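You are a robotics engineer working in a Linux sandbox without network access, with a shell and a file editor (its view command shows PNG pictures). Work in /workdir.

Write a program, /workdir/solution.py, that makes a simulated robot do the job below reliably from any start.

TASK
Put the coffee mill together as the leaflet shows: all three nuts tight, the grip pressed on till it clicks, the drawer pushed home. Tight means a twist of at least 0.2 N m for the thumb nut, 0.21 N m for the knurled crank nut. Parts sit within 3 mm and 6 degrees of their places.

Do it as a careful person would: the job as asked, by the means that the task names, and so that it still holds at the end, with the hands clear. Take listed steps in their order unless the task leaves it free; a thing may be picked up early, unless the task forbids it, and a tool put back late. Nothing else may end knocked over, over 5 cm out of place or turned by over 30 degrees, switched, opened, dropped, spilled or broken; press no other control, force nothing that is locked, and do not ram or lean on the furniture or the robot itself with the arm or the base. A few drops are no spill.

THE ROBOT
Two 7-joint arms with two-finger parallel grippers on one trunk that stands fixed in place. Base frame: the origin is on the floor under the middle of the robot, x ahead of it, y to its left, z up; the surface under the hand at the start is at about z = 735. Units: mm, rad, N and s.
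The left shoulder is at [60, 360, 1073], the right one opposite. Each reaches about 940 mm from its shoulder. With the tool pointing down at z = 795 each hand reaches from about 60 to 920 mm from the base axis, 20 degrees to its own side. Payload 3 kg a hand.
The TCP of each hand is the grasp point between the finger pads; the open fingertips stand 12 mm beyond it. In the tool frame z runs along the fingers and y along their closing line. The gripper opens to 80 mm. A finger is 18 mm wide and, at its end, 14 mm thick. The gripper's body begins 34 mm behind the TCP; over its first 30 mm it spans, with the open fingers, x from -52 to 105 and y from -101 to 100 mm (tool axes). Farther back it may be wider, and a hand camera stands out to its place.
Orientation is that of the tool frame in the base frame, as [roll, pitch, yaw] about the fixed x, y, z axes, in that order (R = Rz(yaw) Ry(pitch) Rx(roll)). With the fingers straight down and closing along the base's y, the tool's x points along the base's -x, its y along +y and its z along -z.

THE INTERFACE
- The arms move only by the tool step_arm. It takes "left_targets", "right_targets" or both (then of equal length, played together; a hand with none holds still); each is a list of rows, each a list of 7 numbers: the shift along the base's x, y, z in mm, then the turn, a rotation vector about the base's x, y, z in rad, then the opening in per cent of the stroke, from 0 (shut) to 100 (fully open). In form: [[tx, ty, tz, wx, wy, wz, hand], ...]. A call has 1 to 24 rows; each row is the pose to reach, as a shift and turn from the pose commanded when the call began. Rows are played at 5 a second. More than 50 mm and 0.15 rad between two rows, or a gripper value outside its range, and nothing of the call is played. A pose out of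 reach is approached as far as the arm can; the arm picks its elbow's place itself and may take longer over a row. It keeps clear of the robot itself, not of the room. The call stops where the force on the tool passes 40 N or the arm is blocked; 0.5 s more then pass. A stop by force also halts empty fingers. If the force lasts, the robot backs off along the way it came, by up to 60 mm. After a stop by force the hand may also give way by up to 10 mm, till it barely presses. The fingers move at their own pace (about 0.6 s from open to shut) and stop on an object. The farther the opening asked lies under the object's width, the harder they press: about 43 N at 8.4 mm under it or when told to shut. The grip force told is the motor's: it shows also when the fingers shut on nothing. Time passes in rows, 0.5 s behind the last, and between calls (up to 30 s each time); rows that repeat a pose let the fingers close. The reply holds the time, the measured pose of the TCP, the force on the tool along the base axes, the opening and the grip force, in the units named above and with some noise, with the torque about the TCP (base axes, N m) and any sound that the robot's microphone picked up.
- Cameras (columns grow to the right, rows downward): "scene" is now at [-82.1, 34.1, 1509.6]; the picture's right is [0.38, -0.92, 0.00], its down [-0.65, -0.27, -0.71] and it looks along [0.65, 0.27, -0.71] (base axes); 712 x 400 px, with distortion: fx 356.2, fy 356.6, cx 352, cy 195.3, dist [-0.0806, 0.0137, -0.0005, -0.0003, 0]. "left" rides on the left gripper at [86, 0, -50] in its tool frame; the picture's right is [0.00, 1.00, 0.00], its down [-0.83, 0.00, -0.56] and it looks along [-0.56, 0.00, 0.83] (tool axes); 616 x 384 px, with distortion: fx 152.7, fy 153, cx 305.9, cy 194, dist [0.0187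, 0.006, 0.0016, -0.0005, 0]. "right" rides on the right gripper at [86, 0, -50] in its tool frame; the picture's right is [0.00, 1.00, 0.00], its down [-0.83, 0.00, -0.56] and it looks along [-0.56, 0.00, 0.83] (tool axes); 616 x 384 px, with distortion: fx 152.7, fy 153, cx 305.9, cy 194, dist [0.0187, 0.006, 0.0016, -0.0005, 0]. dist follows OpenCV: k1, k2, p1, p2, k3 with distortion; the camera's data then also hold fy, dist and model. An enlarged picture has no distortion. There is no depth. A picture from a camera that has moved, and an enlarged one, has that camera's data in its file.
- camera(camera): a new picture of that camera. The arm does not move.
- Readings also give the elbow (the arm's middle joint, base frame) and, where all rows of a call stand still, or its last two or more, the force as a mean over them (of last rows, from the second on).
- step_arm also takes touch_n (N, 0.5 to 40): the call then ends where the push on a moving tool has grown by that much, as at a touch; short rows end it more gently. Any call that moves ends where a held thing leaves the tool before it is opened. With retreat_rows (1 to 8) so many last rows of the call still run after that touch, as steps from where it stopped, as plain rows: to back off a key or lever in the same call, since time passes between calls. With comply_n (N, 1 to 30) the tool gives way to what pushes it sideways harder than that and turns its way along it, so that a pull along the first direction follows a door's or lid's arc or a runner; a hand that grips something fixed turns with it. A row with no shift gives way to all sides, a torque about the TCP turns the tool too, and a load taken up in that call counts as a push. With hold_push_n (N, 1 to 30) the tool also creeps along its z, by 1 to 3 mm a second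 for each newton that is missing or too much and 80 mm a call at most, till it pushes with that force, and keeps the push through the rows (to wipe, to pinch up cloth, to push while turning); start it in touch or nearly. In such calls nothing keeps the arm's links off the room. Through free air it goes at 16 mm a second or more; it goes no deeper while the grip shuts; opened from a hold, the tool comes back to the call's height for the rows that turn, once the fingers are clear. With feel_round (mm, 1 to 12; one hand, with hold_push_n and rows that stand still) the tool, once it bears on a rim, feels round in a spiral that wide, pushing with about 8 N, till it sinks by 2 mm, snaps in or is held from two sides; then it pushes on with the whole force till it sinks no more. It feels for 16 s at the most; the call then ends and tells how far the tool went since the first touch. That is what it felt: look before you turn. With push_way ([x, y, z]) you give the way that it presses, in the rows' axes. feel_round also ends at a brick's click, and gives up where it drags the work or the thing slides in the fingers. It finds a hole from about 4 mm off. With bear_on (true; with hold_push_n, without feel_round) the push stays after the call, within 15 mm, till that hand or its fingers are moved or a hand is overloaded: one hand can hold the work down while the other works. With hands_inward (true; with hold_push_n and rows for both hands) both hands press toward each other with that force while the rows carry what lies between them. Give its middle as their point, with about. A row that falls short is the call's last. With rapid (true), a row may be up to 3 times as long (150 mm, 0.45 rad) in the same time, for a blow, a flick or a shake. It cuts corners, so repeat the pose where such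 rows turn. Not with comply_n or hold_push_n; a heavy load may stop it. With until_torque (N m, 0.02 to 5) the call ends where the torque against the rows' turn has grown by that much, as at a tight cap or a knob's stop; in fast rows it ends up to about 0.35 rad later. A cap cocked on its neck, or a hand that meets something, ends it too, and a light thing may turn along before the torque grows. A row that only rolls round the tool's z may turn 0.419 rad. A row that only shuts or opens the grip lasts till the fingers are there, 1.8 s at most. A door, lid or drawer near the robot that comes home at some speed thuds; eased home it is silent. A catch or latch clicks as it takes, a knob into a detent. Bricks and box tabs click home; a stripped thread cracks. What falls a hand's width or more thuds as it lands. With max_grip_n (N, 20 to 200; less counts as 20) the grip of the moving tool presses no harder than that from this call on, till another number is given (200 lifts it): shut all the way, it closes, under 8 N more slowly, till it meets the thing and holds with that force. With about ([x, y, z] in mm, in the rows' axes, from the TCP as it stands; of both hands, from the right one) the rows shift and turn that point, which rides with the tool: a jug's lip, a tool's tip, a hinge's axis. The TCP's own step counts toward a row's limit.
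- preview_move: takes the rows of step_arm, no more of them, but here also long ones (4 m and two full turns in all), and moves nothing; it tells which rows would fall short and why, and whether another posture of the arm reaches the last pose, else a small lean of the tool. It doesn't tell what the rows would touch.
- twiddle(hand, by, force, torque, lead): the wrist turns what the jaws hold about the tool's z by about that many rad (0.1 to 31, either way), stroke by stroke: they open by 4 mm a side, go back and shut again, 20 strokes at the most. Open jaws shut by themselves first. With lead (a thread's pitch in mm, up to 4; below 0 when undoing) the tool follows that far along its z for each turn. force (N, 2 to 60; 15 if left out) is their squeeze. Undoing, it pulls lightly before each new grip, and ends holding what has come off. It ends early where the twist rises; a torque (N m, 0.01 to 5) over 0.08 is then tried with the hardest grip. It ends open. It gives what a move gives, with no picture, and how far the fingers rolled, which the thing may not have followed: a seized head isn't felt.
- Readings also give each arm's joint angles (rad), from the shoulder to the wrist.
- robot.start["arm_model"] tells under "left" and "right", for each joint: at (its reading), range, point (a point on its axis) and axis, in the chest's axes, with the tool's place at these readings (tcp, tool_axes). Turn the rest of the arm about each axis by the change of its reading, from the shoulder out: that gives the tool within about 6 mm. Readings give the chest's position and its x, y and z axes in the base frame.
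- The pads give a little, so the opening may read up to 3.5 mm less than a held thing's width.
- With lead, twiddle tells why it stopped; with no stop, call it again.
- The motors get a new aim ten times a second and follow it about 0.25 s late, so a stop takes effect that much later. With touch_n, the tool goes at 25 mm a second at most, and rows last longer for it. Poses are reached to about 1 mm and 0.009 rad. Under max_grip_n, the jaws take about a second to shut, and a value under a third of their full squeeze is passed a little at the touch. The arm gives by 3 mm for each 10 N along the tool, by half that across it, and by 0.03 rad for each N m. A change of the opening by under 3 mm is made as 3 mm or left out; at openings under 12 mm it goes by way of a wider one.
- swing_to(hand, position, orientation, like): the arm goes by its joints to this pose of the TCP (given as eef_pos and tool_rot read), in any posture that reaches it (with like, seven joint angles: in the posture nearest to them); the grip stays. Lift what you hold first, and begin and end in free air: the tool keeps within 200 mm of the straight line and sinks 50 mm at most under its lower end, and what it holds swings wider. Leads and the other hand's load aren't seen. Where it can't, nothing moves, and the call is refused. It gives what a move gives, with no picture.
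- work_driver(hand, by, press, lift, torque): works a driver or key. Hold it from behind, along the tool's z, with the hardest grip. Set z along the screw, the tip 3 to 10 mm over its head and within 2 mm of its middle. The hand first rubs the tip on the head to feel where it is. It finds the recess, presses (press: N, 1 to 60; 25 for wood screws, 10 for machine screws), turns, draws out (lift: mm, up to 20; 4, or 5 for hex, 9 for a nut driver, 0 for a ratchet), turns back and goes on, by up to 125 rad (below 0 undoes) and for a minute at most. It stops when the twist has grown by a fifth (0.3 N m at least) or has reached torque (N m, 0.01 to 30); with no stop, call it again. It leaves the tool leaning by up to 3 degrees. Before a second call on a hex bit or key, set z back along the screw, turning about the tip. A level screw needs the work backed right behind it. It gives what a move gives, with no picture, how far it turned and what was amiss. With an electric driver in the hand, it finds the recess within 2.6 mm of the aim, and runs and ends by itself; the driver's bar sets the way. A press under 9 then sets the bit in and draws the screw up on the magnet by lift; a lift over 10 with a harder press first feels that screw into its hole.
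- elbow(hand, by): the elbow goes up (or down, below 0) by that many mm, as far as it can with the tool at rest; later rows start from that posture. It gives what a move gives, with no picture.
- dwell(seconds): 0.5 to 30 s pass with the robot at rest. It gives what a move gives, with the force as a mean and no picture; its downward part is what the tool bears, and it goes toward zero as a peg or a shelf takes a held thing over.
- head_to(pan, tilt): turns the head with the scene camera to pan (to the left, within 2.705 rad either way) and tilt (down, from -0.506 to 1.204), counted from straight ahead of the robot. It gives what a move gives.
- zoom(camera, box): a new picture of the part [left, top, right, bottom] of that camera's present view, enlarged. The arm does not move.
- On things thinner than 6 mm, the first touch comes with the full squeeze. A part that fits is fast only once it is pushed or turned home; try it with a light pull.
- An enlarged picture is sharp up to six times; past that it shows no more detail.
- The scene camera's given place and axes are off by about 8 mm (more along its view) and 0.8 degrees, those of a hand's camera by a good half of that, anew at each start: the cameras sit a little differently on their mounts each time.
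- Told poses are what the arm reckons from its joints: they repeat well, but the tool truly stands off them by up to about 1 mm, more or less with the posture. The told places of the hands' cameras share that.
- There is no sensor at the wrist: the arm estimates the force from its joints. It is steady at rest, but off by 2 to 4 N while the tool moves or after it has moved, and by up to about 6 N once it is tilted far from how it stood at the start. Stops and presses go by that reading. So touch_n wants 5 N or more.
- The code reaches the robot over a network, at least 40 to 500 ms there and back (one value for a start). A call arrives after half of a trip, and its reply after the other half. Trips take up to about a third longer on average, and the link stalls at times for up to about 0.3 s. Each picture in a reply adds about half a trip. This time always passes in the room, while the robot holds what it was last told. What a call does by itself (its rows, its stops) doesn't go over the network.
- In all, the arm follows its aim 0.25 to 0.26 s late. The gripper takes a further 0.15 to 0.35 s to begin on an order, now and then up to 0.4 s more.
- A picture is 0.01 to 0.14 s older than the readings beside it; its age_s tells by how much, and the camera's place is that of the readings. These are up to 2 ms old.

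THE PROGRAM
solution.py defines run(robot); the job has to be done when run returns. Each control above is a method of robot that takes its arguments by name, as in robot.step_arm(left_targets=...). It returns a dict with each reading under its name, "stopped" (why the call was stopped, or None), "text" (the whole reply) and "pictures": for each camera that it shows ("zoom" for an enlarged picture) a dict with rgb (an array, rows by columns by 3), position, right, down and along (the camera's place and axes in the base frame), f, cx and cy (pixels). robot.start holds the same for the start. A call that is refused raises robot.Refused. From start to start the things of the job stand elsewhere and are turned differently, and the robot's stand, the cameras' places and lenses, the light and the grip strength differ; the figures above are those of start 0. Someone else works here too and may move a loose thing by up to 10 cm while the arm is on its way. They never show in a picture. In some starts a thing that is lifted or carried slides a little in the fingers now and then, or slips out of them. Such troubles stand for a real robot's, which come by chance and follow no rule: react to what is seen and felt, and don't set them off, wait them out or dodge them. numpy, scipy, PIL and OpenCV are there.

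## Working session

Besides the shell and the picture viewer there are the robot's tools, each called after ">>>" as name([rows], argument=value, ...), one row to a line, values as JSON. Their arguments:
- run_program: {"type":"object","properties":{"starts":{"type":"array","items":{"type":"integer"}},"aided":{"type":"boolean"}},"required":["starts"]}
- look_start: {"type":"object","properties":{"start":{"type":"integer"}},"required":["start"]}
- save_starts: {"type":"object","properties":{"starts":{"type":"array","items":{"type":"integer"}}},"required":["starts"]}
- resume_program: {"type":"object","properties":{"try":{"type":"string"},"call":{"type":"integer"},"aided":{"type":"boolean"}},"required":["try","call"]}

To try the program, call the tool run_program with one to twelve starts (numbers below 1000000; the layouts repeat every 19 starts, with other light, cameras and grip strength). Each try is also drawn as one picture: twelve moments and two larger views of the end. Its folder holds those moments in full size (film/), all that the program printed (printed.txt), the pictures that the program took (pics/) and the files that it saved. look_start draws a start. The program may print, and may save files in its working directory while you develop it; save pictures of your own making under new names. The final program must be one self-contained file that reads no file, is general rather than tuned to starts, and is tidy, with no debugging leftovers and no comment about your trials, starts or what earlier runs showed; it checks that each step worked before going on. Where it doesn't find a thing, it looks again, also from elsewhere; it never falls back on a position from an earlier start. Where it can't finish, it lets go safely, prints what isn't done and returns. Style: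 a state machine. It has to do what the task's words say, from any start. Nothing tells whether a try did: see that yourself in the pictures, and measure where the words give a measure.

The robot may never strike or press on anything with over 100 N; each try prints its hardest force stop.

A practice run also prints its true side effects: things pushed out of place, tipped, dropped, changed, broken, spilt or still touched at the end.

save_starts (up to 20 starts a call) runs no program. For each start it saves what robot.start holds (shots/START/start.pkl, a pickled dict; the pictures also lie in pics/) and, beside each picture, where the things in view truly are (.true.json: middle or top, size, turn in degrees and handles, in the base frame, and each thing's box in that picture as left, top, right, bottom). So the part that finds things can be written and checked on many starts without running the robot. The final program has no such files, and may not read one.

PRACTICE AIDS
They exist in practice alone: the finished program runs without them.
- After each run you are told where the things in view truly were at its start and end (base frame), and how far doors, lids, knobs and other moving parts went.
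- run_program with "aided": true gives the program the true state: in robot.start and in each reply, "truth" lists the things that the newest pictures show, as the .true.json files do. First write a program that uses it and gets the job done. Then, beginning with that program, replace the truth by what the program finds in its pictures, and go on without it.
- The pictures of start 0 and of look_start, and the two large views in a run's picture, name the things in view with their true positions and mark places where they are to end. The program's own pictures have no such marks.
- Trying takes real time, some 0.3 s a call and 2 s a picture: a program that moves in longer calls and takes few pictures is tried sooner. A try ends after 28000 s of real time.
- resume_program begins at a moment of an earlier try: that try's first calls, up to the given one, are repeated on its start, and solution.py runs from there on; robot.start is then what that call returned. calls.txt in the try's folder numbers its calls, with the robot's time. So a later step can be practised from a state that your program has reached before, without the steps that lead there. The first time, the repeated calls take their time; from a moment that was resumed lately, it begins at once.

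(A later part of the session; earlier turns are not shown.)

```bash
cd /workdir && cat src/h_states.py; cat mk.sh log.sh log2.sh dev/dropstat.py dev/trace.py dev/drop.py dev/common.py
```

```text
# ---------------------------------------------------------------- the state machine

class State(Enum):
    SURVEY = auto()     # look over the table and find every thing
    CHOOSE = auto()     # take the leaflet's next step and plan it
    FETCH = auto()      # look at the part closely and pick it up
    RELAY = auto()      # set it down so that it can be taken up better
    SHOVE = auto()      # push it to where a hand can get at it
    FIT = auto()        # bring it onto its seat
    FASTEN = auto()     # tighten it, press it on or push it home
    CHECK = auto()      # see that it sits
    SLIDE = auto()      # slide the mill to where both hands reach it
    ALIGN = auto()      # turn the crank to where the leaflet shows it
    RECOVER = auto()    # get clear after something went wrong
    SEARCH = auto()     # look for a thing that is missing
    FINISH = auto()     # let go and park the arms


class Job(Skills):
    MOST_SETBACKS, MOST_STATES = 14, 250

    def __init__(self, robot):
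        super().__init__(robot)
        self.part, self.plan, self.setbacks = None, Plan(np.inf), 0
        self.unfinished = State.SURVEY      # the state to take up again after a setback

    def run(self):
        state = State.SURVEY
        for _ in range(self.MOST_STATES):
            try:
                state = getattr(self, "on_" + state.name.lower())()
            except Trouble as trouble:
                print(f"{state.name.lower()}: {trouble}")
                if isinstance(trouble, Lost):
                    self.miss(trouble.thing)
                self.setbacks += 1
                state = State.RECOVER if self.setbacks < self.MOST_SETBACKS else State.FINISH
            if state is State.FINISH:
                break
        self.on_finish()

    def miss(self, thing):
        if thing not in self.missing:
            self.missing.append(thing)

    def on_survey(self):
        self.survey(*((480, 0), (540, 60), (430, -60))[self.setbacks % 3])
        self.unfinished = None
        return State.CHOOSE

    def on_choose(self):
        if self.missing:
            return State.SEARCH
        if self.unfinished:
            return self.unfinished
        self.part = next((self.things[name] for name in STEPS if not self.things[name].done), None)
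        if self.part is None:
            return State.FINISH
        self.plan = self.make_plan(self.part)
        return State.FETCH if self.plan.arm else State.SHOVE

    def on_shove(self):
        tree = cKDTree(self.part.cloud)
        loose = [thing for thing in self.standing() if thing.handling and not thing.on_mill and (thing.kind != "spindle" or tipped(thing.T))]
        gaps_to = sorted(((tree.query(thing.cloud)[0].min(), thing) for thing in loose), key=lambda pair: pair[0])
        for thing in [thing for gap, thing in gaps_to if gap < 45]:
            self.plan = self.shove_plan(thing)
            if self.plan.arm:
                self.shove(self.plan.arm, thing, *self.plan.goal)
                self.miss(thing)
                return State.CHOOSE
        raise Lost(self.part, "is out of reach")

    def on_fetch(self):
        _, arm, grasp, _, direct = self.plan
        view, off = self.approach(arm, self.part, grasp)
        if off > 4:
            return State.CHOOSE
        self.pick(arm, self.part, grasp, view)
        return State.FIT if direct else State.RELAY

    def on_relay(self):
        self.unfinished = None
        self.set_down(self.plan.arm, self.plan.goal)
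        if tilt_of(self.part.T) > 0.01:
            self.miss(self.part)
        return State.CHOOSE

    def on_fit(self):
        arm, kind, self.snapped = self.plan.arm, self.part.kind, False
        (self.slide_in if kind == "drawer" else self.lower)(arm, self.plan.goal)
        self.release(arm, 20 if kind == "drawer" else 9)
        self.unfinished = State.FASTEN if kind in ("thumb", "knurled", "grip", "drawer") else State.CHECK
        over_posts = TABLE + 185 - arm.T[2, 3] if kind in ("ring", "spindle") else 0
        arm.move(raised(arm.T, max(45 if kind == "drawer" else 30, over_posts)), pace=12)
        return State.CHOOSE

    def on_fasten(self):
        (_, arm, grasp, seat, _), part = self.plan, self.part
        if part.kind == "drawer":
            self.push_home(arm, part, seat)
        elif part.kind == "grip":
            self.press_on(arm, part, seat, grasp)
        elif part.kind == "thumb":
            self.tighten(arm, part, seat @ flat(yaw=yaw_of(grasp.T @ DOWN)), self.twiddle)
        else:
            helper, spindle = self.other(arm), self.base(part)
            self.sight_crank(arm)
            self.block_crank(helper)
            seat = STEPS[part.name][1] @ flat(yaw=helper.bearing(spindle.T) + PI - yaw_of(spindle.T))
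            self.tighten(arm, part, seat, self.ratchet)
        return State.CHECK

    def on_check(self):
        part, base = self.part, self.base(self.part)
        out, lean = (4, 0.2) if part.kind == "crank" else (2.6, 0.09)
        if self.inspect(self.plan.arm, part, self.plan.goal) > out or tilt_of(part.T) > lean:
            self.unfinished = State.FASTEN if self.unfinished is State.FASTEN else None
            raise Trouble(f"the {part.kind} does not sit")
        turn = wrap(yaw_of(inv(base.T) @ part.T), PI / 2 if part.kind == "spindle" else 2 * PI)
        part.T = base.T @ STEPS[part.name][1] @ flat(yaw=turn)
        part.on_mill = part.done = True
        self.unfinished = dict(thumb2=State.SLIDE, knurled=State.ALIGN, drawer=State.ALIGN).get(part.name)
        return State.CHOOSE

    def on_slide(self):
        shift = self.mill_shift(self.other(self.plan.arm))
        if shift.any():
            self.drag_mill(self.plan.arm, shift)
        else:
            self.unfinished = None
        return State.CHOOSE

    def on_align(self):
        self.free_crank(self.other(self.plan.arm))
        self.plan = Plan(0, min(self.arms, key=lambda arm: np.linalg.norm(arm.shoulder - self.things["case"].middle)))
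        self.align_crank(self.plan.arm)
        self.unfinished = None
        return State.CHOOSE

    def on_recover(self):
        for arm in self.arms:
            if arm.load and not arm.holds():
                arm.load.T = arm.T @ arm.load.held
                self.miss(arm.load)
                arm.load.held = arm.load = self.unfinished = None
        arm = self.plan.arm
        if arm:
            self.get_clear(arm)
        if arm and arm.load:
            self.unfinished = State.FIT if self.plan.direct else State.RELAY
            plan = self.way_down(arm)
            if plan.arm and arm.load.kind != "spindle":
                self.plan, self.unfinished = plan, State.RELAY
                return State.RELAY
        return State.CHOOSE

    def on_search(self):
        thing = self.missing[0]
        seated = thing is self.part and self.unfinished in (State.FASTEN, State.CHECK)
        if not (seated and self.look_again(self.plan.arm, thing, self.plan.goal)):
            if seated:
                self.unfinished = None
            if not self.seek(thing):
                print(f"search: the {thing.kind} is not to be found")
                return State.FINISH
        self.missing.remove(thing)
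        return State.CHOOSE

    def on_finish(self):
        for arm in sorted(self.arms, key=lambda arm: arm is not self.plan.arm) if self.things else ():
            with suppress(Trouble):
                self.get_clear(arm)
                if arm.load and arm.holds() and self.way_down(arm).arm:
                    self.set_down(arm, self.way_down(arm).goal)
            with suppress(Trouble):
                self.park(arm)
        undone = [name for name in STEPS if name not in self.things or not self.things[name].done]
        undone += ["laying the crank along the bridge"] * (self.unfinished is State.ALIGN)
        print("Not done: " + ", ".join(undone) if undone else "The mill is put together.")


def run(robot):
    Job(robot).run()
#!/bin/bash
cd /workdir; cat src/*.py dev/common.py "$@" > solution.py; python3 -m py_compile solution.py
#!/bin/bash
# condensed log of a run folder
for d in "$@"; do echo "== $d"; grep -v "] fit \|TOUCH\|] down\|] stroke\|recognise\|] find\|] seen\|] inspect\|   TRUE\|FOUND.*False\|>>> on_\(fetch\|fit\|check\|fasten\|slide\|align\|survey\|relay\)\|>>> PLAN.*True\|fingers rolled\|the torque grew\|] slid" $d/log.txt | cut -c1-${W:-150} | head -${N:-40}; done
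#!/bin/bash
for d in "$@"; do echo "== $d"; grep "DROPPED\|LIES\|RECOVERED\|GAVE\|CONFIRM\|unfolded\|SPOTTED F\|>>> PLAN\|on_shove\|^[a-z]*: \|force" $d/log.txt | grep -v TOUCH | sed -e 's/ \+/ /g' -e 's/tilt \[ \?-\?0\. \+-\?0\. \?\]//' | cut -c1-${W:-120} | uniq | head -${N:-70}; done
import sys,re
for d in sys.argv[1:]:
    print('==',d); L=open(d+'/log.txt').read().split('\n'); s=''
    for l in L:
        if l.startswith('>>> DROPPED'): s+='\n '+l.split()[2]+' @'+l.split()[4]; want=1
        elif 'LIES' in l and want: s+=' '+'/'.join(re.findall(r', (\d+)\)',l)); want=0
        elif 'CONFIRM' in l: m=re.search(r'\[(\d+)\] \w+ ([-\d.]+) lean (\d+)',l); s+=f' C{m[1]}:{m[2]}/{m[3]}'
        elif 'SPOTTED False' in l: s+=' -'
        elif l.startswith('>>> on_shove'): s+=' SHOVE'
        elif l.startswith('>>> on_relay'): s+=' relay'
        elif l.startswith('>>> RECOVERED'): s+=' OK'
        elif l.startswith('>>> on_check'): s+=' fitted'
        elif 'unfolded' in l: s+=' unf'
        elif l.startswith('>>> GAVE'): s+=' GAVEUP-'+l.split()[3]
        elif re.match(r'[a-z]+: ',l) and 'left the fingers' not in l: s+=' ['+l.split(': ',1)[1].replace('the ','')[:28]+']'
        elif 'passed its limit' in l: s+=' FORCE'+l.split()[1]
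    print(s[:1900])
def trace(name):
    f=getattr(Job,name)
    def g(s):
        if name!='on_choose': print('>>>',name,s.part and s.part.name,'t',s.reading['t'],'w',s.plan.arm and s.plan.arm.width,'call',D.n)
        r=f(s)
        if name=='on_survey':
            for t in s.things.values(): print('   FOUND',t.name,desc(t.T),t in s.missing)
        if name=='on_choose' and r is State.FETCH: p=s.plan; print('>>> PLAN',s.part.name,f'{p.cost:.1f}',p.arm.side,p.direct,desc(p.grasp.T@DOWN))
        if name=='on_check' and D.truth: print('   TRUE',true(s.part.kind),'case',true('case'),'crank',true('crank'))
        if name=='on_finish' and 'case' in s.things: scene(s,apply(s.things['case'].T,(0,0,90)),170,'end')
        return r
    setattr(Job,name,g)
for n in dir(Job):
    if n.startswith('on_'): trace(n)
SURV=dict(views=[],back=[])
_ov=Arm.overlook; _zm=Arm.zoom
def pack(a,v): return (v.rgb,v.f,v.centre,v.T,a.T,a.width)
def zoom(a,m,size):
    v=_zm(a,m,size)
    if not a.job.things:
        if size==0.29: SURV['views'].append(pack(a,v))
        if size==0.55:
            SURV['back'].append(pack(a,v))
            if len(SURV['back'])==3: pickle.dump((camera_pose(a.job.robot.start['pictures']['scene']),SURV['views'],SURV['back'],None),open('survey.pkl','wb'))
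    elif size==0.29: pickle.dump(pack(a,v),open(f'v{D.n:03d}.pkl','wb'))
    return v
Arm.zoom=zoom
_sp=Job.spot_part
def spot_part(j,arms,part,views,around,tried):
    pickle.dump((part.name,around,j.top,{t.name:t.T for t in j.standing()}),open(f'spot{D.n:03d}.pkl','wb'))
    if D.truth: print('   SPOT',D.n,part.name,around,'TRUE',true(part.kind))
    r=_sp(j,arms,part,views,around,tried); print('   SPOTTED',r,desc(part.T),part.middle); return r
Job.spot_part=spot_part

_cf=confirm
def confirm(kind,guesses,first,second):
    s,T=_cf(kind,guesses,first,second); print(f'   CONFIRM [{D.n}] {kind} {s:.2f} lean {np.degrees(tilt_of(T)):.0f}',middle_of(SHAPES[kind],T).round())
    overlay(second,[(SHAPES[kind],T)],'confirm_'+kind); return s,T
# practice only: drops each part once on purpose on its way to the seat; parts after the hopper are only set down again
DROP=dict(done=set(),rng=None)
Job.MOST_SETBACKS=40; Job.MOST_STATES=400
_fit=Job.on_fit
def on_fit(j):
    part,arm=j.part,j.plan.arm
    if DROP['rng'] is None: DROP['rng']=np.random.default_rng(int(j.things['case'].T[0,3]*1000)%100000)
    rng=DROP['rng']
    if part.name not in DROP['done']:
        DROP['done'].add(part.name)
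        j.park(j.other(arm))
        goal=raised(j.base(part).T@j.plan.goal@flat(y=-108*(part.kind=='drawer'))@inv(part.held),part.handling.rise+1)
        A,B=route(arm,goal,j.cloud()); arm.move(A); P=arm.between(A,B)
        far=np.linalg.norm((A-B)[:2,3]); s=rng.uniform(0,max(0.05,1-170/far)); k=int(s*len(P))
        rows=arm.rows(P[:k+2],arm.T)
        for r in rows[max(0,k-1):]: r[6]=float(min(100,(arm.width+3)/.8))
        j.call('step_arm',**{arm.side+'_targets':rows[:24]}); arm.jaws(0)
        print('>>> DROPPED',part.name,f'at {s:.2f} of {far:.0f}',desc(A))
        j.call('camera',camera='scene'); print('   LIES',true(part.kind))
        j.check_load(arm)
    if part.kind in('ring','spindle','hopper'): return _fit(j)
    j.set_down(arm,j.way_down(arm).goal); part.done=True; j.unfinished=None
    print('>>> RECOVERED',part.name)
    return State.CHOOSE
Job.on_fit=on_fit
_ch=Job.on_choose
def on_choose(j):
    r=_ch(j)
    if r is State.FETCH: print('   goal',desc(j.plan.goal),'from',desc(j.part.T))
    return r
Job.on_choose=on_choose
_se=Job.on_search
def skip(j,part,why):
    print('>>> GAVE UP',part.name,why); part.done=True; j.unfinished=None
    j.call('camera',camera='scene'); print('   LIES',true(part.kind))
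    if true(part.kind): scene(j,true(part.kind)[0][0],90,'gaveup_'+part.name)
    j.missing.clear(); part.T=j.base(part).T@STEPS[part.name][1]
def on_search(j):
    th=j.missing[0]; DROP[th.name]=DROP.get(th.name,0)+1
    if DROP[th.name]>5 and th.name!='case': skip(j,th,'loop'); return State.CHOOSE
    r=_se(j)
    if r is State.FINISH and th.name!='case': skip(j,th,'not found'); return State.CHOOSE
    return r
Job.on_search=on_search

_base=Job.base
def base(j,part):
    b=_base(j,part)
    if b.name=='crank' and not b.on_mill: b=Thing('crank',j.things['spindle'].T@STEPS['crank'][1])
    return b
Job.base=base


import pickle, os, time
np.set_printoptions(precision=2,suppress=True,linewidth=200)
_print=print
def print(*a,**k):
    with open('log.txt','a') as f: _print(*a,file=f)
    if str(a[0]).startswith(('Not done','The mill')): _print(*a)
def desc(T):
    return f'{T[:3,3].round(2)} yaw {np.degrees(yaw_of(T)):.2f} tilt {np.degrees(rotvec((flat(yaw=-yaw_of(T))@T)[:3,:3])[:2]).round(2)}'
NAMES=dict(case='coffee mill case',ring='ring burr',spindle='burr spindle',hopper='brass mill hopper',bridge='bearing bridge',crank='mill crank',drawer='wooden mill drawer',thumb='thumb nut',knurled='knurled crank nut',grip='crank grip',block='spindle block')
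class D: n=0; job=None; truth=None; pics=True; fits=[]
def overlay(view,items,name,s=1.0):
    im=cv2.resize(view.rgb[...,::-1],None,fx=s,fy=s,interpolation=cv2.INTER_CUBIC)
    for shape,T in items:
        E=view.outline(shape,T,7/view.scale(T[:3,3]))
        for u in view.project(apply(T,E[:,:3])): cv2.circle(im,(int((u[0]+.5)*s*8-4),int((u[1]+.5)*s*8-4)),6,(255,0,255),-1,cv2.LINE_AA,3)
    cv2.imwrite(f'o{D.n:03d}_{name}.jpg',im,[1,92])
_refine=refine
def refine(shape,T,views,spread,*a,**k):
    T2,q=_refine(shape,T,views,spread,*a,**k)
    if not D.job.things: return T2,q
    kind=next((k for k,s in SHAPES.items() if s is shape),'x')
    print(f'   [{D.n}] fit {kind} {desc(T2)} share {q:.2f} | moved {desc(inv(T)@T2)}')
    if D.pics: overlay(views[-1],[(shape,T2)],kind)
    v=views[-1]; pickle.dump((kind,v.rgb,v.f,v.centre,v.T,T2,D.job.reading),open(f'f{D.n:03d}_{kind}.pkl','wb'))
    return T2,q
_call=Skills.call
def call(s,name,**k):
    D.n+=1; D.job=s
    r=_call(s,name,**k)
    if r.get('truth'): D.truth=r['truth']
    if name not in('zoom','camera'):
        extra=[l for l in r['text'].split('\n') if not l.startswith(('t:','left_','right_','chest','head ','left joints','right joints','stops so far'))]
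        if extra or r['stopped']: print("   !",D.n,name,str(extra or r["stopped"]).replace("the force on the tool changed by as much as was asked; the commanded pose now lies on the row's line, as far along as the tool got","TOUCH")[:260])
    return r
Skills.call=call
def show(a,tag=''):
    print(f'[{D.n}]',tag,'t',a.job.reading['t'],desc(a.T@DOWN),'F',a.force,'M',a.read('wrist_torque'),'w',a.width,a.read('grip_force'))
def true(kind): return [(t['centre'],t['yaw'],t['tilt']) for t in D.truth if t['name']==NAMES[kind]]
def from_truth(things):
    out={}
    for kind,name in NAMES.items():
        for i,t in enumerate([t for t in things if t['name']==name]):
            T=flat(*t['centre'][:2],t['foot_top_z'][0]-.5+8*(kind=='spindle'),np.radians(t['yaw']))@flat(-39.7*(kind=='crank'),-31.3*(kind=='drawer'))
            nm=kind+(str(i+1) if kind=='thumb' else ''); out[nm]=Thing(nm,T)
    out['block']=Thing('block',raised(out['spindle'].T,-14))
    return out
def all_truth(n):
    import json
    best={}
    for c in('scene','left','right'):
        ts=json.load(open(f'/workdir/shots/{n%19}/pics/000_{c}.true.json'))['things']
        for t in ts: best[(t['name'],tuple(t['centre']))]=t
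    return list(best.values())
def scene(j,P,rad,name):
    v=View(j.robot.start['pictures']['scene']); P=np.array(P,float); uv=v.project(P); h=max(30,rad*v.scale(P))
    uv=np.clip(uv,[h*1.78+1,h+1],[711-h*1.78,399-h])
    r=j.call('zoom',camera='scene',box=[float(x) for x in(uv[0]-h*1.78,uv[1]-h,uv[0]+h*1.78,uv[1]+h)])
    cv2.imwrite(f'o{D.n:03d}_{name}.jpg',r['pictures']['zoom']['rgb'][...,::-1])
def say(r): print('   TEXT',[l for l in r['text'].split('\n') if not l.startswith(('t:','left_','right_','chest','head ','left joints','right joints','stops so far'))],{k:v for k,v in r.items() if not k.startswith(('left_','right_','chest','head','text','truth','pictures'))})

def note(tag,T): print(f'   [{D.n}] {tag}',desc(T))
def setup(robot,n):
    j=Job(robot); D.job=j; j.things=from_truth(all_truth(n)); j.scene_lens=View(robot.start['pictures']['scene'])
    found,top=pickle.load(open(f'/workdir/dev/got{n%19}.pkl','rb')); j.top=top
    z0=j.things['drawer'].T[2,3]
    for t in j.things.values(): t.T[2,3]+=734.5-z0
    j.things['leaflet']=Thing('leaflet',found['leaflet'])
    return j
def which(robot):
    c=[t for t in robot.start['truth'] if t['name']==NAMES['case']][0]['centre']
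    return min(range(19),key=lambda n:np.linalg.norm(from_truth(all_truth(n))['case'].T[:2,3]-c[:2]))
def resumed(robot,n,done=(),cal=True):
    st=pickle.load(open(f'/workdir/shots/{n}/start.pkl','rb')); robot.start.update(st)
    j=setup(robot,n); j.call('dwell',seconds=.5); seen=[]
    for c in('scene','left','right'): j.call('camera',camera=c); seen+=[t for t in D.truth if t not in seen]
    D.truth=seen
    for name in ('case',)+tuple(STEPS):
        th=j.things[name]; t=true(th.kind)
        if name in done:
            th.T=j.base(th).T@STEPS[name][1]; th.done=th.on_mill=True
            if name in('spindle','crank'): th.T=flat(*th.T[:3,3],np.radians(t[0][1]))
        elif t and th.kind!='thumb': th.T=flat(*t[0][0][:2],TABLE+14*(name=='spindle'),np.radians(t[0][1]))@flat(-39.7*(name=='crank'),-31.3*(name=='drawer'))
    for a in j.arms:
        a.opening=a.width
        if cal and a.width>20: print('cal',a.calibrate())
    return j
```

```bash
cd /workdir && for n in 8 9 10 12 14 15; do echo == $n; grep -n -B4 "did not arrive (stop" runs/040_start$n/log.txt | grep -v "] fit" | cut -c1-230 | head -30; done
```

```text
== 8
== 9
2203-   ! 475 step_arm ['stopped in row 3 (left hand): the held thing left the tool; the commanded pose is now the measured one']
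2204:fetch: the left arm did not arrive (stopped in row 3 (left hand): the held thing left the tool; the commanded pose is now the measured one)
== 10
1526-relay: the left arm did not arrive (it fell short)
1527->>> on_recover ring t 627.7 w 41.4 call 154
1528->>> on_relay ring t 630.1 w 41.4 call 155
1529-   ! 157 step_arm ['heard: thud', 'stopped in row 2 (left hand): the held thing left the tool; the commanded pose is now the measured one']
1530:relay: the left arm did not arrive (stopped in row 2 (left hand): the held thing left the tool; the commanded pose is now the measured one)
--
3323->>> on_relay thumb2 t 1970.3 w 25.8 call 539
3324-   ! 540 step_arm ['heard: thud', 'stopped in row 5 (left hand): the held thing left the tool; the commanded pose is now the measured one']
3325:relay: the left arm did not arrive (stopped in row 5 (left hand): the held thing left the tool; the commanded pose is now the measured one)
--
3545-   ! 590 step_arm ['stopped in row 5 (left hand): the held thing left the tool; the commanded pose is now the measured one']
3546:fit: the left arm did not arrive (stopped in row 5 (left hand): the held thing left the tool; the commanded pose is now the measured one)
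== 12
40-   ! 41 step_arm ['heard: thud', 'stopped in row 4 (left hand): the held thing left the tool; the commanded pose is now the measured one']
41:fit: the left arm did not arrive (stopped in row 4 (left hand): the held thing left the tool; the commanded pose is now the measured one)
--
2500-   ! 451 step_arm ['heard: thud', 'stopped in row 9 (left hand): the held thing left the tool; the commanded pose is now the measured one']
2501:fit: the left arm did not arrive (stopped in row 9 (left hand): the held thing left the tool; the commanded pose is now the measured one)
== 14
== 15
37->>> on_relay ring t 64.2 w 41.8 call 38
38-   ! 40 step_arm ['heard: thud', 'stopped in row 6 (left hand): the held thing left the tool; the commanded pose is now the measured one']
39:relay: the left arm did not arrive (stopped in row 6 (left hand): the held thing left the tool; the commanded pose is now the measured one)
--
2561-   ! 307 step_arm ['heard: thud', 'stopped in row 4 (left hand): the held thing left the tool; the commanded pose is now the measured one']
2562:fit: the left arm did not arrive (stopped in row 4 (left hand): the held thing left the tool; the commanded pose is now the measured one)
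--
2685->>> on_relay bridge t 1409.7 w 21.4 call 353
2686-   ! 354 step_arm ['heard: thud', 'stopped in row 7 (left hand): the held thing left the tool; the commanded pose is now the measured one']
2687:relay: the left arm did not arrive (stopped in row 7 (left hand): the held thing left the tool; the commanded pose is now the measured one)
--
4392-   goal [ 60.    0.  136.7] yaw 45.00 tilt [0. 0.] from [666.75 277.67 735.01] yaw -0.16 tilt [-0.   -0.01]
4393->>> on_fetch thumb2 t 2983.3 w 79.8 call 718
4395-   ! 723 step_arm ["stopped in row 2 (left hand): TOUCH"]
4396:fetch: the left arm did not arrive (stopped in row 2 (left hand): the force on the tool changed by as much as was asked; the commanded pose now lies on the row's line, as far along as the tool got)
--
4399-   goal [ 60.    0.  136.7] yaw 45.00 tilt [0. 0.] from [666.52 277.67 735.38] yaw -0.15 tilt [ 0.01 -0.01]
4400->>> on_fetch thumb2 t 3001.2 w 51.8 call 725
4402-   ! 729 step_arm ["stopped in row 4 (left hand): TOUCH"]
4403:fetch: the left arm did not arrive (stopped in row 4 (left hand): the force on the tool changed by as much as was asked; the commanded pose now lies on the row's line, as far along as the tool got)
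--
5633->>> on_relay knurled t 3955.7 w 29.0 call 981
5634-   ! 982 step_arm ['stopped in row 1 (right hand): the held thing left the tool; the commanded pose is now the measured one']
5635:relay: the right arm did not arrive (stopped in row 1 (right hand): the held thing left the tool; the commanded pose is now the measured one)
```

```bash
cd /workdir && for n in 8 9 10; do echo == $n; grep -n -B5 "did not arrive (it fell" runs/040_start$n/log.txt | grep -v "] fit" | cut -c1-330 | head -22; done; sed -n 1,3p runs/040_start10/calls.txt
```

```text
== 8
1105-   [201] recognise hopper 0.18 0.18 [-0.81  0.31  0.52] lean 155 [849.5  506.58 794.28] yaw 22.00 tilt [ -7.75 154.91]
1107-   [201] recognise hopper 0.16 0.16 [-0.51  0.33  0.51] lean 153 [849.72 509.15 793.98] yaw -9.38 tilt [ -2.62 152.72]
1108-   ! 202 step_arm ['left hand out of reach, approached as far as the arm can: row 4 (row 4: the arm is stretched; short by 1.0 mm and 0.122 rad)']
1109:search: the left arm did not arrive (it fell short)
--
1598-   [253] recognise hopper 0.19 0.19 [-0.73  0.31  0.51] lean 152 [850.02 507.16 793.94] yaw 8.80 tilt [-19.35 150.95]
1600-   [253] recognise hopper 0.18 0.18 [-0.6   0.31  0.5 ] lean 152 [850.11 508.02 793.85] yaw 11.82 tilt [ -7.68 152.17]
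1601-   ! 254 step_arm ['left hand out of reach, approached as far as the arm can: row 4 (row 4: the arm is stretched; short by 1.0 mm and 0.052 rad)']
1602:search: the left arm did not arrive (it fell short)
--
2030-   [297] recognise hopper 0.20 0.20 [-0.8   0.31  0.5 ] lean 153 [849.04 506.75 794.03] yaw 27.26 tilt [  3.44 152.78]
2032-   [297] recognise hopper 0.17 0.17 [-0.78  0.32  0.5 ] lean 156 [848.89 507.12 794.58] yaw 20.70 tilt [  0.17 155.98]
2033-   ! 298 step_arm ['left hand out of reach, approached as far as the arm can: row 3 (row 3: the arm is stretched; short by 21.0 mm and 0.0 rad)']
2034:search: the left arm did not arrive (it fell short)
2035->>> on_recover hopper t 1243.2 w 79.7 call 299
2036->>> on_search hopper t 1245.0 w 79.7 call 301
2037-   ! 302 step_arm ['left hand out of reach, approached as far as the arm can: row 1 (row 1: the arm is stretched; short by 20.0 mm and 0.0 rad)']
2038:search: the left arm did not arrive (it fell short)
2039->>> on_recover hopper t 1246.2 w 79.7 call 302
2040->>> on_search hopper t 1247.9 w 79.7 call 304
2041-   ! 305 step_arm ['left hand out of reach, approached as far as the arm can: row 1 (row 1: the arm is stretched; short by 10.0 mm and 0.0 rad)']
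2042:search: the left arm did not arrive (it fell short)
== 9
3808-   [738] recognise grip 0.70 0.70 [-0.31  0.17  0.43] lean 0 [ 674.27 -121.52  734.51] yaw -0.00 tilt [-0. -0.]
3810-   [738] recognise grip 0.26 0.26 [-0.31  0.17  0.43] lean 178 [ 672.8  -121.58  768.6 ] yaw -170.39 tilt [ 14.99 177.53]
3811-   ! 739 step_arm ['left hand out of reach, approached as far as the arm can: row 6 (row 6: the arm is stretched; short by 12.0 mm and 0.0 rad)']
3812:search: the left arm did not arrive (it fell short)
--
3885-   [751] recognise grip 0.72 0.72 [-0.31  0.17  0.43] lean 0 [ 674.67 -121.3   734.46] yaw -0.00 tilt [-0.  0.]
3887-   [751] recognise grip 0.25 0.25 [-0.31  0.17  0.43] lean 178 [ 673.2  -121.36  768.58] yaw -167.63 tilt [ 19.27 177.05]
3888-   ! 752 step_arm ['left hand out of reach, approached as far as the arm can: row 6 (row 6: the arm is stretched; short by 10.0 mm and 0.0 rad)']
3889:search: the left arm did not arrive (it fell short)
--
3962-   [763] recognise grip 0.72 0.72 [-0.31  0.18  0.42] lean 0 [ 674.57 -121.21  734.46] yaw -0.00 tilt [-0.01  0.  ]
3964-   [763] recognise grip 0.25 0.25 [-0.31  0.17  0.43] lean 178 [ 673.3  -121.29  768.58] yaw -166.53 tilt [ 20.85 176.52]
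3965-   ! 764 step_arm ['left hand out of reach, approached as far as the arm can: row 6 (row 6: the arm is stretched; short by 15.0 mm and 0.0 rad)']
3966:search: the left arm did not arrive (it fell short)
--
4039-   [776] recognise grip 0.70 0.70 [-0.31  0.18  0.43] lean 0 [ 674.65 -121.2   734.46] yaw -0.00 tilt [-0.  0.]
4041-   [776] recognise grip 0.25 0.25 [-0.31  0.17  0.43] lean 178 [ 673.22 -121.29  768.58] yaw -177.47 tilt [  4.12 178.01]
4042-   ! 777 step_arm ['left hand out of reach, approached as far as the arm can: row 6 (row 6: the arm is stretched; short by 18.0 mm and 0.0 rad)']
4043:search: the left arm did not arrive (it fell short)
--
4116-   [788] recognise grip 0.72 0.72 [-0.31  0.17  0.42] lean 0 [ 674.23 -121.25  734.53] yaw -0.00 tilt [-0.01 -0.01]
4118-   [788] recognise grip 0.26 0.26 [-0.31  0.16  0.42] lean 178 [ 672.98 -121.17  768.58] yaw -164.20 tilt [ 24.5  176.05]
== 10
1478-   ! 118 step_arm ['left hand out of reach, approached as far as the arm can: row 1 (row 1: joint 2, 5 at its end (1 is at the shoulder); short by 3.0 mm and 0.035 rad)']
1479-   ! 119 step_arm ['left hand out of reach, approached as far as the arm can: row 1 (row 1: joint 2, 5 at its end (1 is at the shoulder); short by 5.0 mm and 0.07 rad)']
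1480-   ! 120 step_arm ['left hand out of reach, approached as far as the arm can: row 1 (row 1: joint 2, 5 at its end (1 is at the shoulder); short by 5.0 mm and 0.07 rad)']
1481-   ! 121 step_arm ['left hand out of reach, approached as far as the arm can: row 1 (row 1: joint 2, 5 at its end (1 is at the shoulder); short by 5.0 mm and 0.07 rad)']
1482:relay: the left arm did not arrive (it fell short)
1483->>> on_recover ring t 526.5 w 41.4 call 121
1484->>> on_relay ring t 530.6 w 41.4 call 122
1485-   ! 124 step_arm ['left hand out of reach, approached as far as the arm can: row 9 (row 9: joint 2, 5 at its end (1 is at the shoulder); short by 14.0 mm and 0.017 rad)']
1486:relay: the left arm did not arrive (it fell short)
1487->>> on_recover ring t 537.1 w 41.4 call 124
1488->>> on_relay ring t 539.6 w 41.4 call 125
1489-   ! 127 step_arm ['left hand out of reach, approached as far as the arm can: row 9 (row 9: joint 2, 5 at its end (1 is at the shoulder); short by 14.0 mm and 0.017 rad)']
1490:relay: the left arm did not arrive (it fell short)
1491->>> on_recover ring t 546.2 w 41.4 call 127
1492->>> on_relay ring t 548.8 w 41.4 call 128
1493-   ! 130 step_arm ['left hand out of reach, approached as far as the arm can: row 9 (row 9: joint 2, 5 at its end (1 is at the shoulder); short by 14.0 mm and 0.017 rad)']
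1494:relay: the left arm did not arrive (it fell short)
1495->>> on_recover ring t 555.4 w 41.4 call 130
1496->>> on_relay ring t 557.8 w 41.4 call 131
1497-   ! 133 step_arm ['left hand out of reach, approached as far as the arm can: row 9 (row 9: joint 2, 5 at its end (1 is at the shoulder); short by 14.0 mm and 0.017 rad)']
1498:relay: the left arm did not arrive (it fell short)
1499->>> on_recover ring t 564.3 w 41.4 call 133
1 2.2 s step_arm
2 2.7 s zoom
3 3.2 s zoom
```

```bash
cd /workdir && sed -n 1440,1480p runs/040_start10/log.txt | grep -v "] fit\|recognise" | cut -c1-300; echo; sed -n 3780,3813p runs/040_start9/log.txt | grep -v "] fit\|recognise" | cut -c1-300; cat src/a_geom.py | head -80
```

```text
   [103] confirm ring 0.58 0.05 lean 17 [603.47 327.03 740.87] yaw -159.43 tilt [ 2.43 16.78]
   [103] confirm ring 0.58 0.05 lean 17 [603.47 327.04 740.87] yaw -159.43 tilt [ 2.43 16.78]
   [103] confirm ring 0.06 0.05 lean 135 [591.14 333.75 766.84] yaw -60.17 tilt [ -1.76 134.89]
   CONFIRM [103] ring 0.58 lean 17 [600. 326. 754.]
   SPOTTED True [603.47 327.04 740.87] yaw -159.43 tilt [ 2.43 16.78] [599.62 326.19 753.78]
>>> PLAN ring 10.3 left False [ 0.  0. 27.] yaw -15.00 tilt [-0.   45.84]
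   goal [ 561.   -143.76  734.53] yaw 150.00 tilt [0. 0.] from [603.47 327.04 740.87] yaw -159.43 tilt [ 2.43 16.78]
>>> on_fetch ring t 479.1 w 80.1 call 103
>>> on_relay ring t 509.9 w 41.7 call 114
   ! 118 step_arm ['left hand out of reach, approached as far as the arm can: row 1 (row 1: joint 2, 5 at its end (1 is at the shoulder); short by 3.0 mm and 0.035 rad)']
   ! 119 step_arm ['left hand out of reach, approached as far as the arm can: row 1 (row 1: joint 2, 5 at its end (1 is at the shoulder); short by 5.0 mm and 0.07 rad)']
   ! 120 step_arm ['left hand out of reach, approached as far as the arm can: row 1 (row 1: joint 2, 5 at its end (1 is at the shoulder); short by 5.0 mm and 0.07 rad)']

   ! 739 step_arm ['left hand out of reach, approached as far as the arm can: row 6 (row 6: the arm is stretched; short by 12.0 mm and 0.0 rad)']
search: the left arm did not arrive (it fell short)
>>> on_recover grip t 2103.4 w 79.9 call 740
from contextlib import suppress
from enum import Enum, auto
from functools import cached_property
from itertools import product
from typing import NamedTuple

import numpy as np
import cv2
from numpy.linalg import inv
from scipy.spatial import cKDTree
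from scipy.spatial.transform import Rotation

PI = np.pi


class Trouble(Exception):
    """A step did not go as meant."""


# ---------------------------------------------------------------- poses

def rot(vector):
    return Rotation.from_rotvec(vector).as_matrix()


def rotvec(matrix):
    return Rotation.from_matrix(matrix).as_rotvec()


def pose(place=(0, 0, 0), turn=None):
    T = np.eye(4)
    T[:3, 3] = place
    if turn is not None:
        T[:3, :3] = turn
    return T


def flat(x=0.0, y=0.0, z=0.0, yaw=0.0):
    return pose((x, y, z), rot((0, 0, yaw)))


def nudge(change):
    return pose(change[:3], rot(change[3:]))


def apply(T, points):
    return np.asarray(points) @ T[:3, :3].T + T[:3, 3]


def raised(T, height):
    return flat(z=height) @ T


def yaw_of(T):
    return np.arctan2(T[1, 0] - T[0, 1], T[0, 0] + T[1, 1])


def tilt_of(T):
    return np.arccos(np.clip(T[2, 2], -1, 1))


def wrap(angle, period=2 * PI):
    return (angle + period / 2) % period - period / 2


def unit(v):
    return v / (np.linalg.norm(v, axis=-1, keepdims=True) + 1e-12)


DOWN = pose(turn=np.diag([-1.0, 1.0, -1.0]))


# ---------------------------------------------------------------- solids

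def segment(a, b, gap):
    """Points along a straight edge, each with the edge's direction."""
    a, b = np.asarray(a, float), np.asarray(b, float)
    n = max(1, round(np.linalg.norm(b - a) / gap))
    along = (np.arange(n)[:, None] + 0.5) / n
    return np.hstack([a + along * (b - a), np.tile(unit(b - a), (n, 1))])
```

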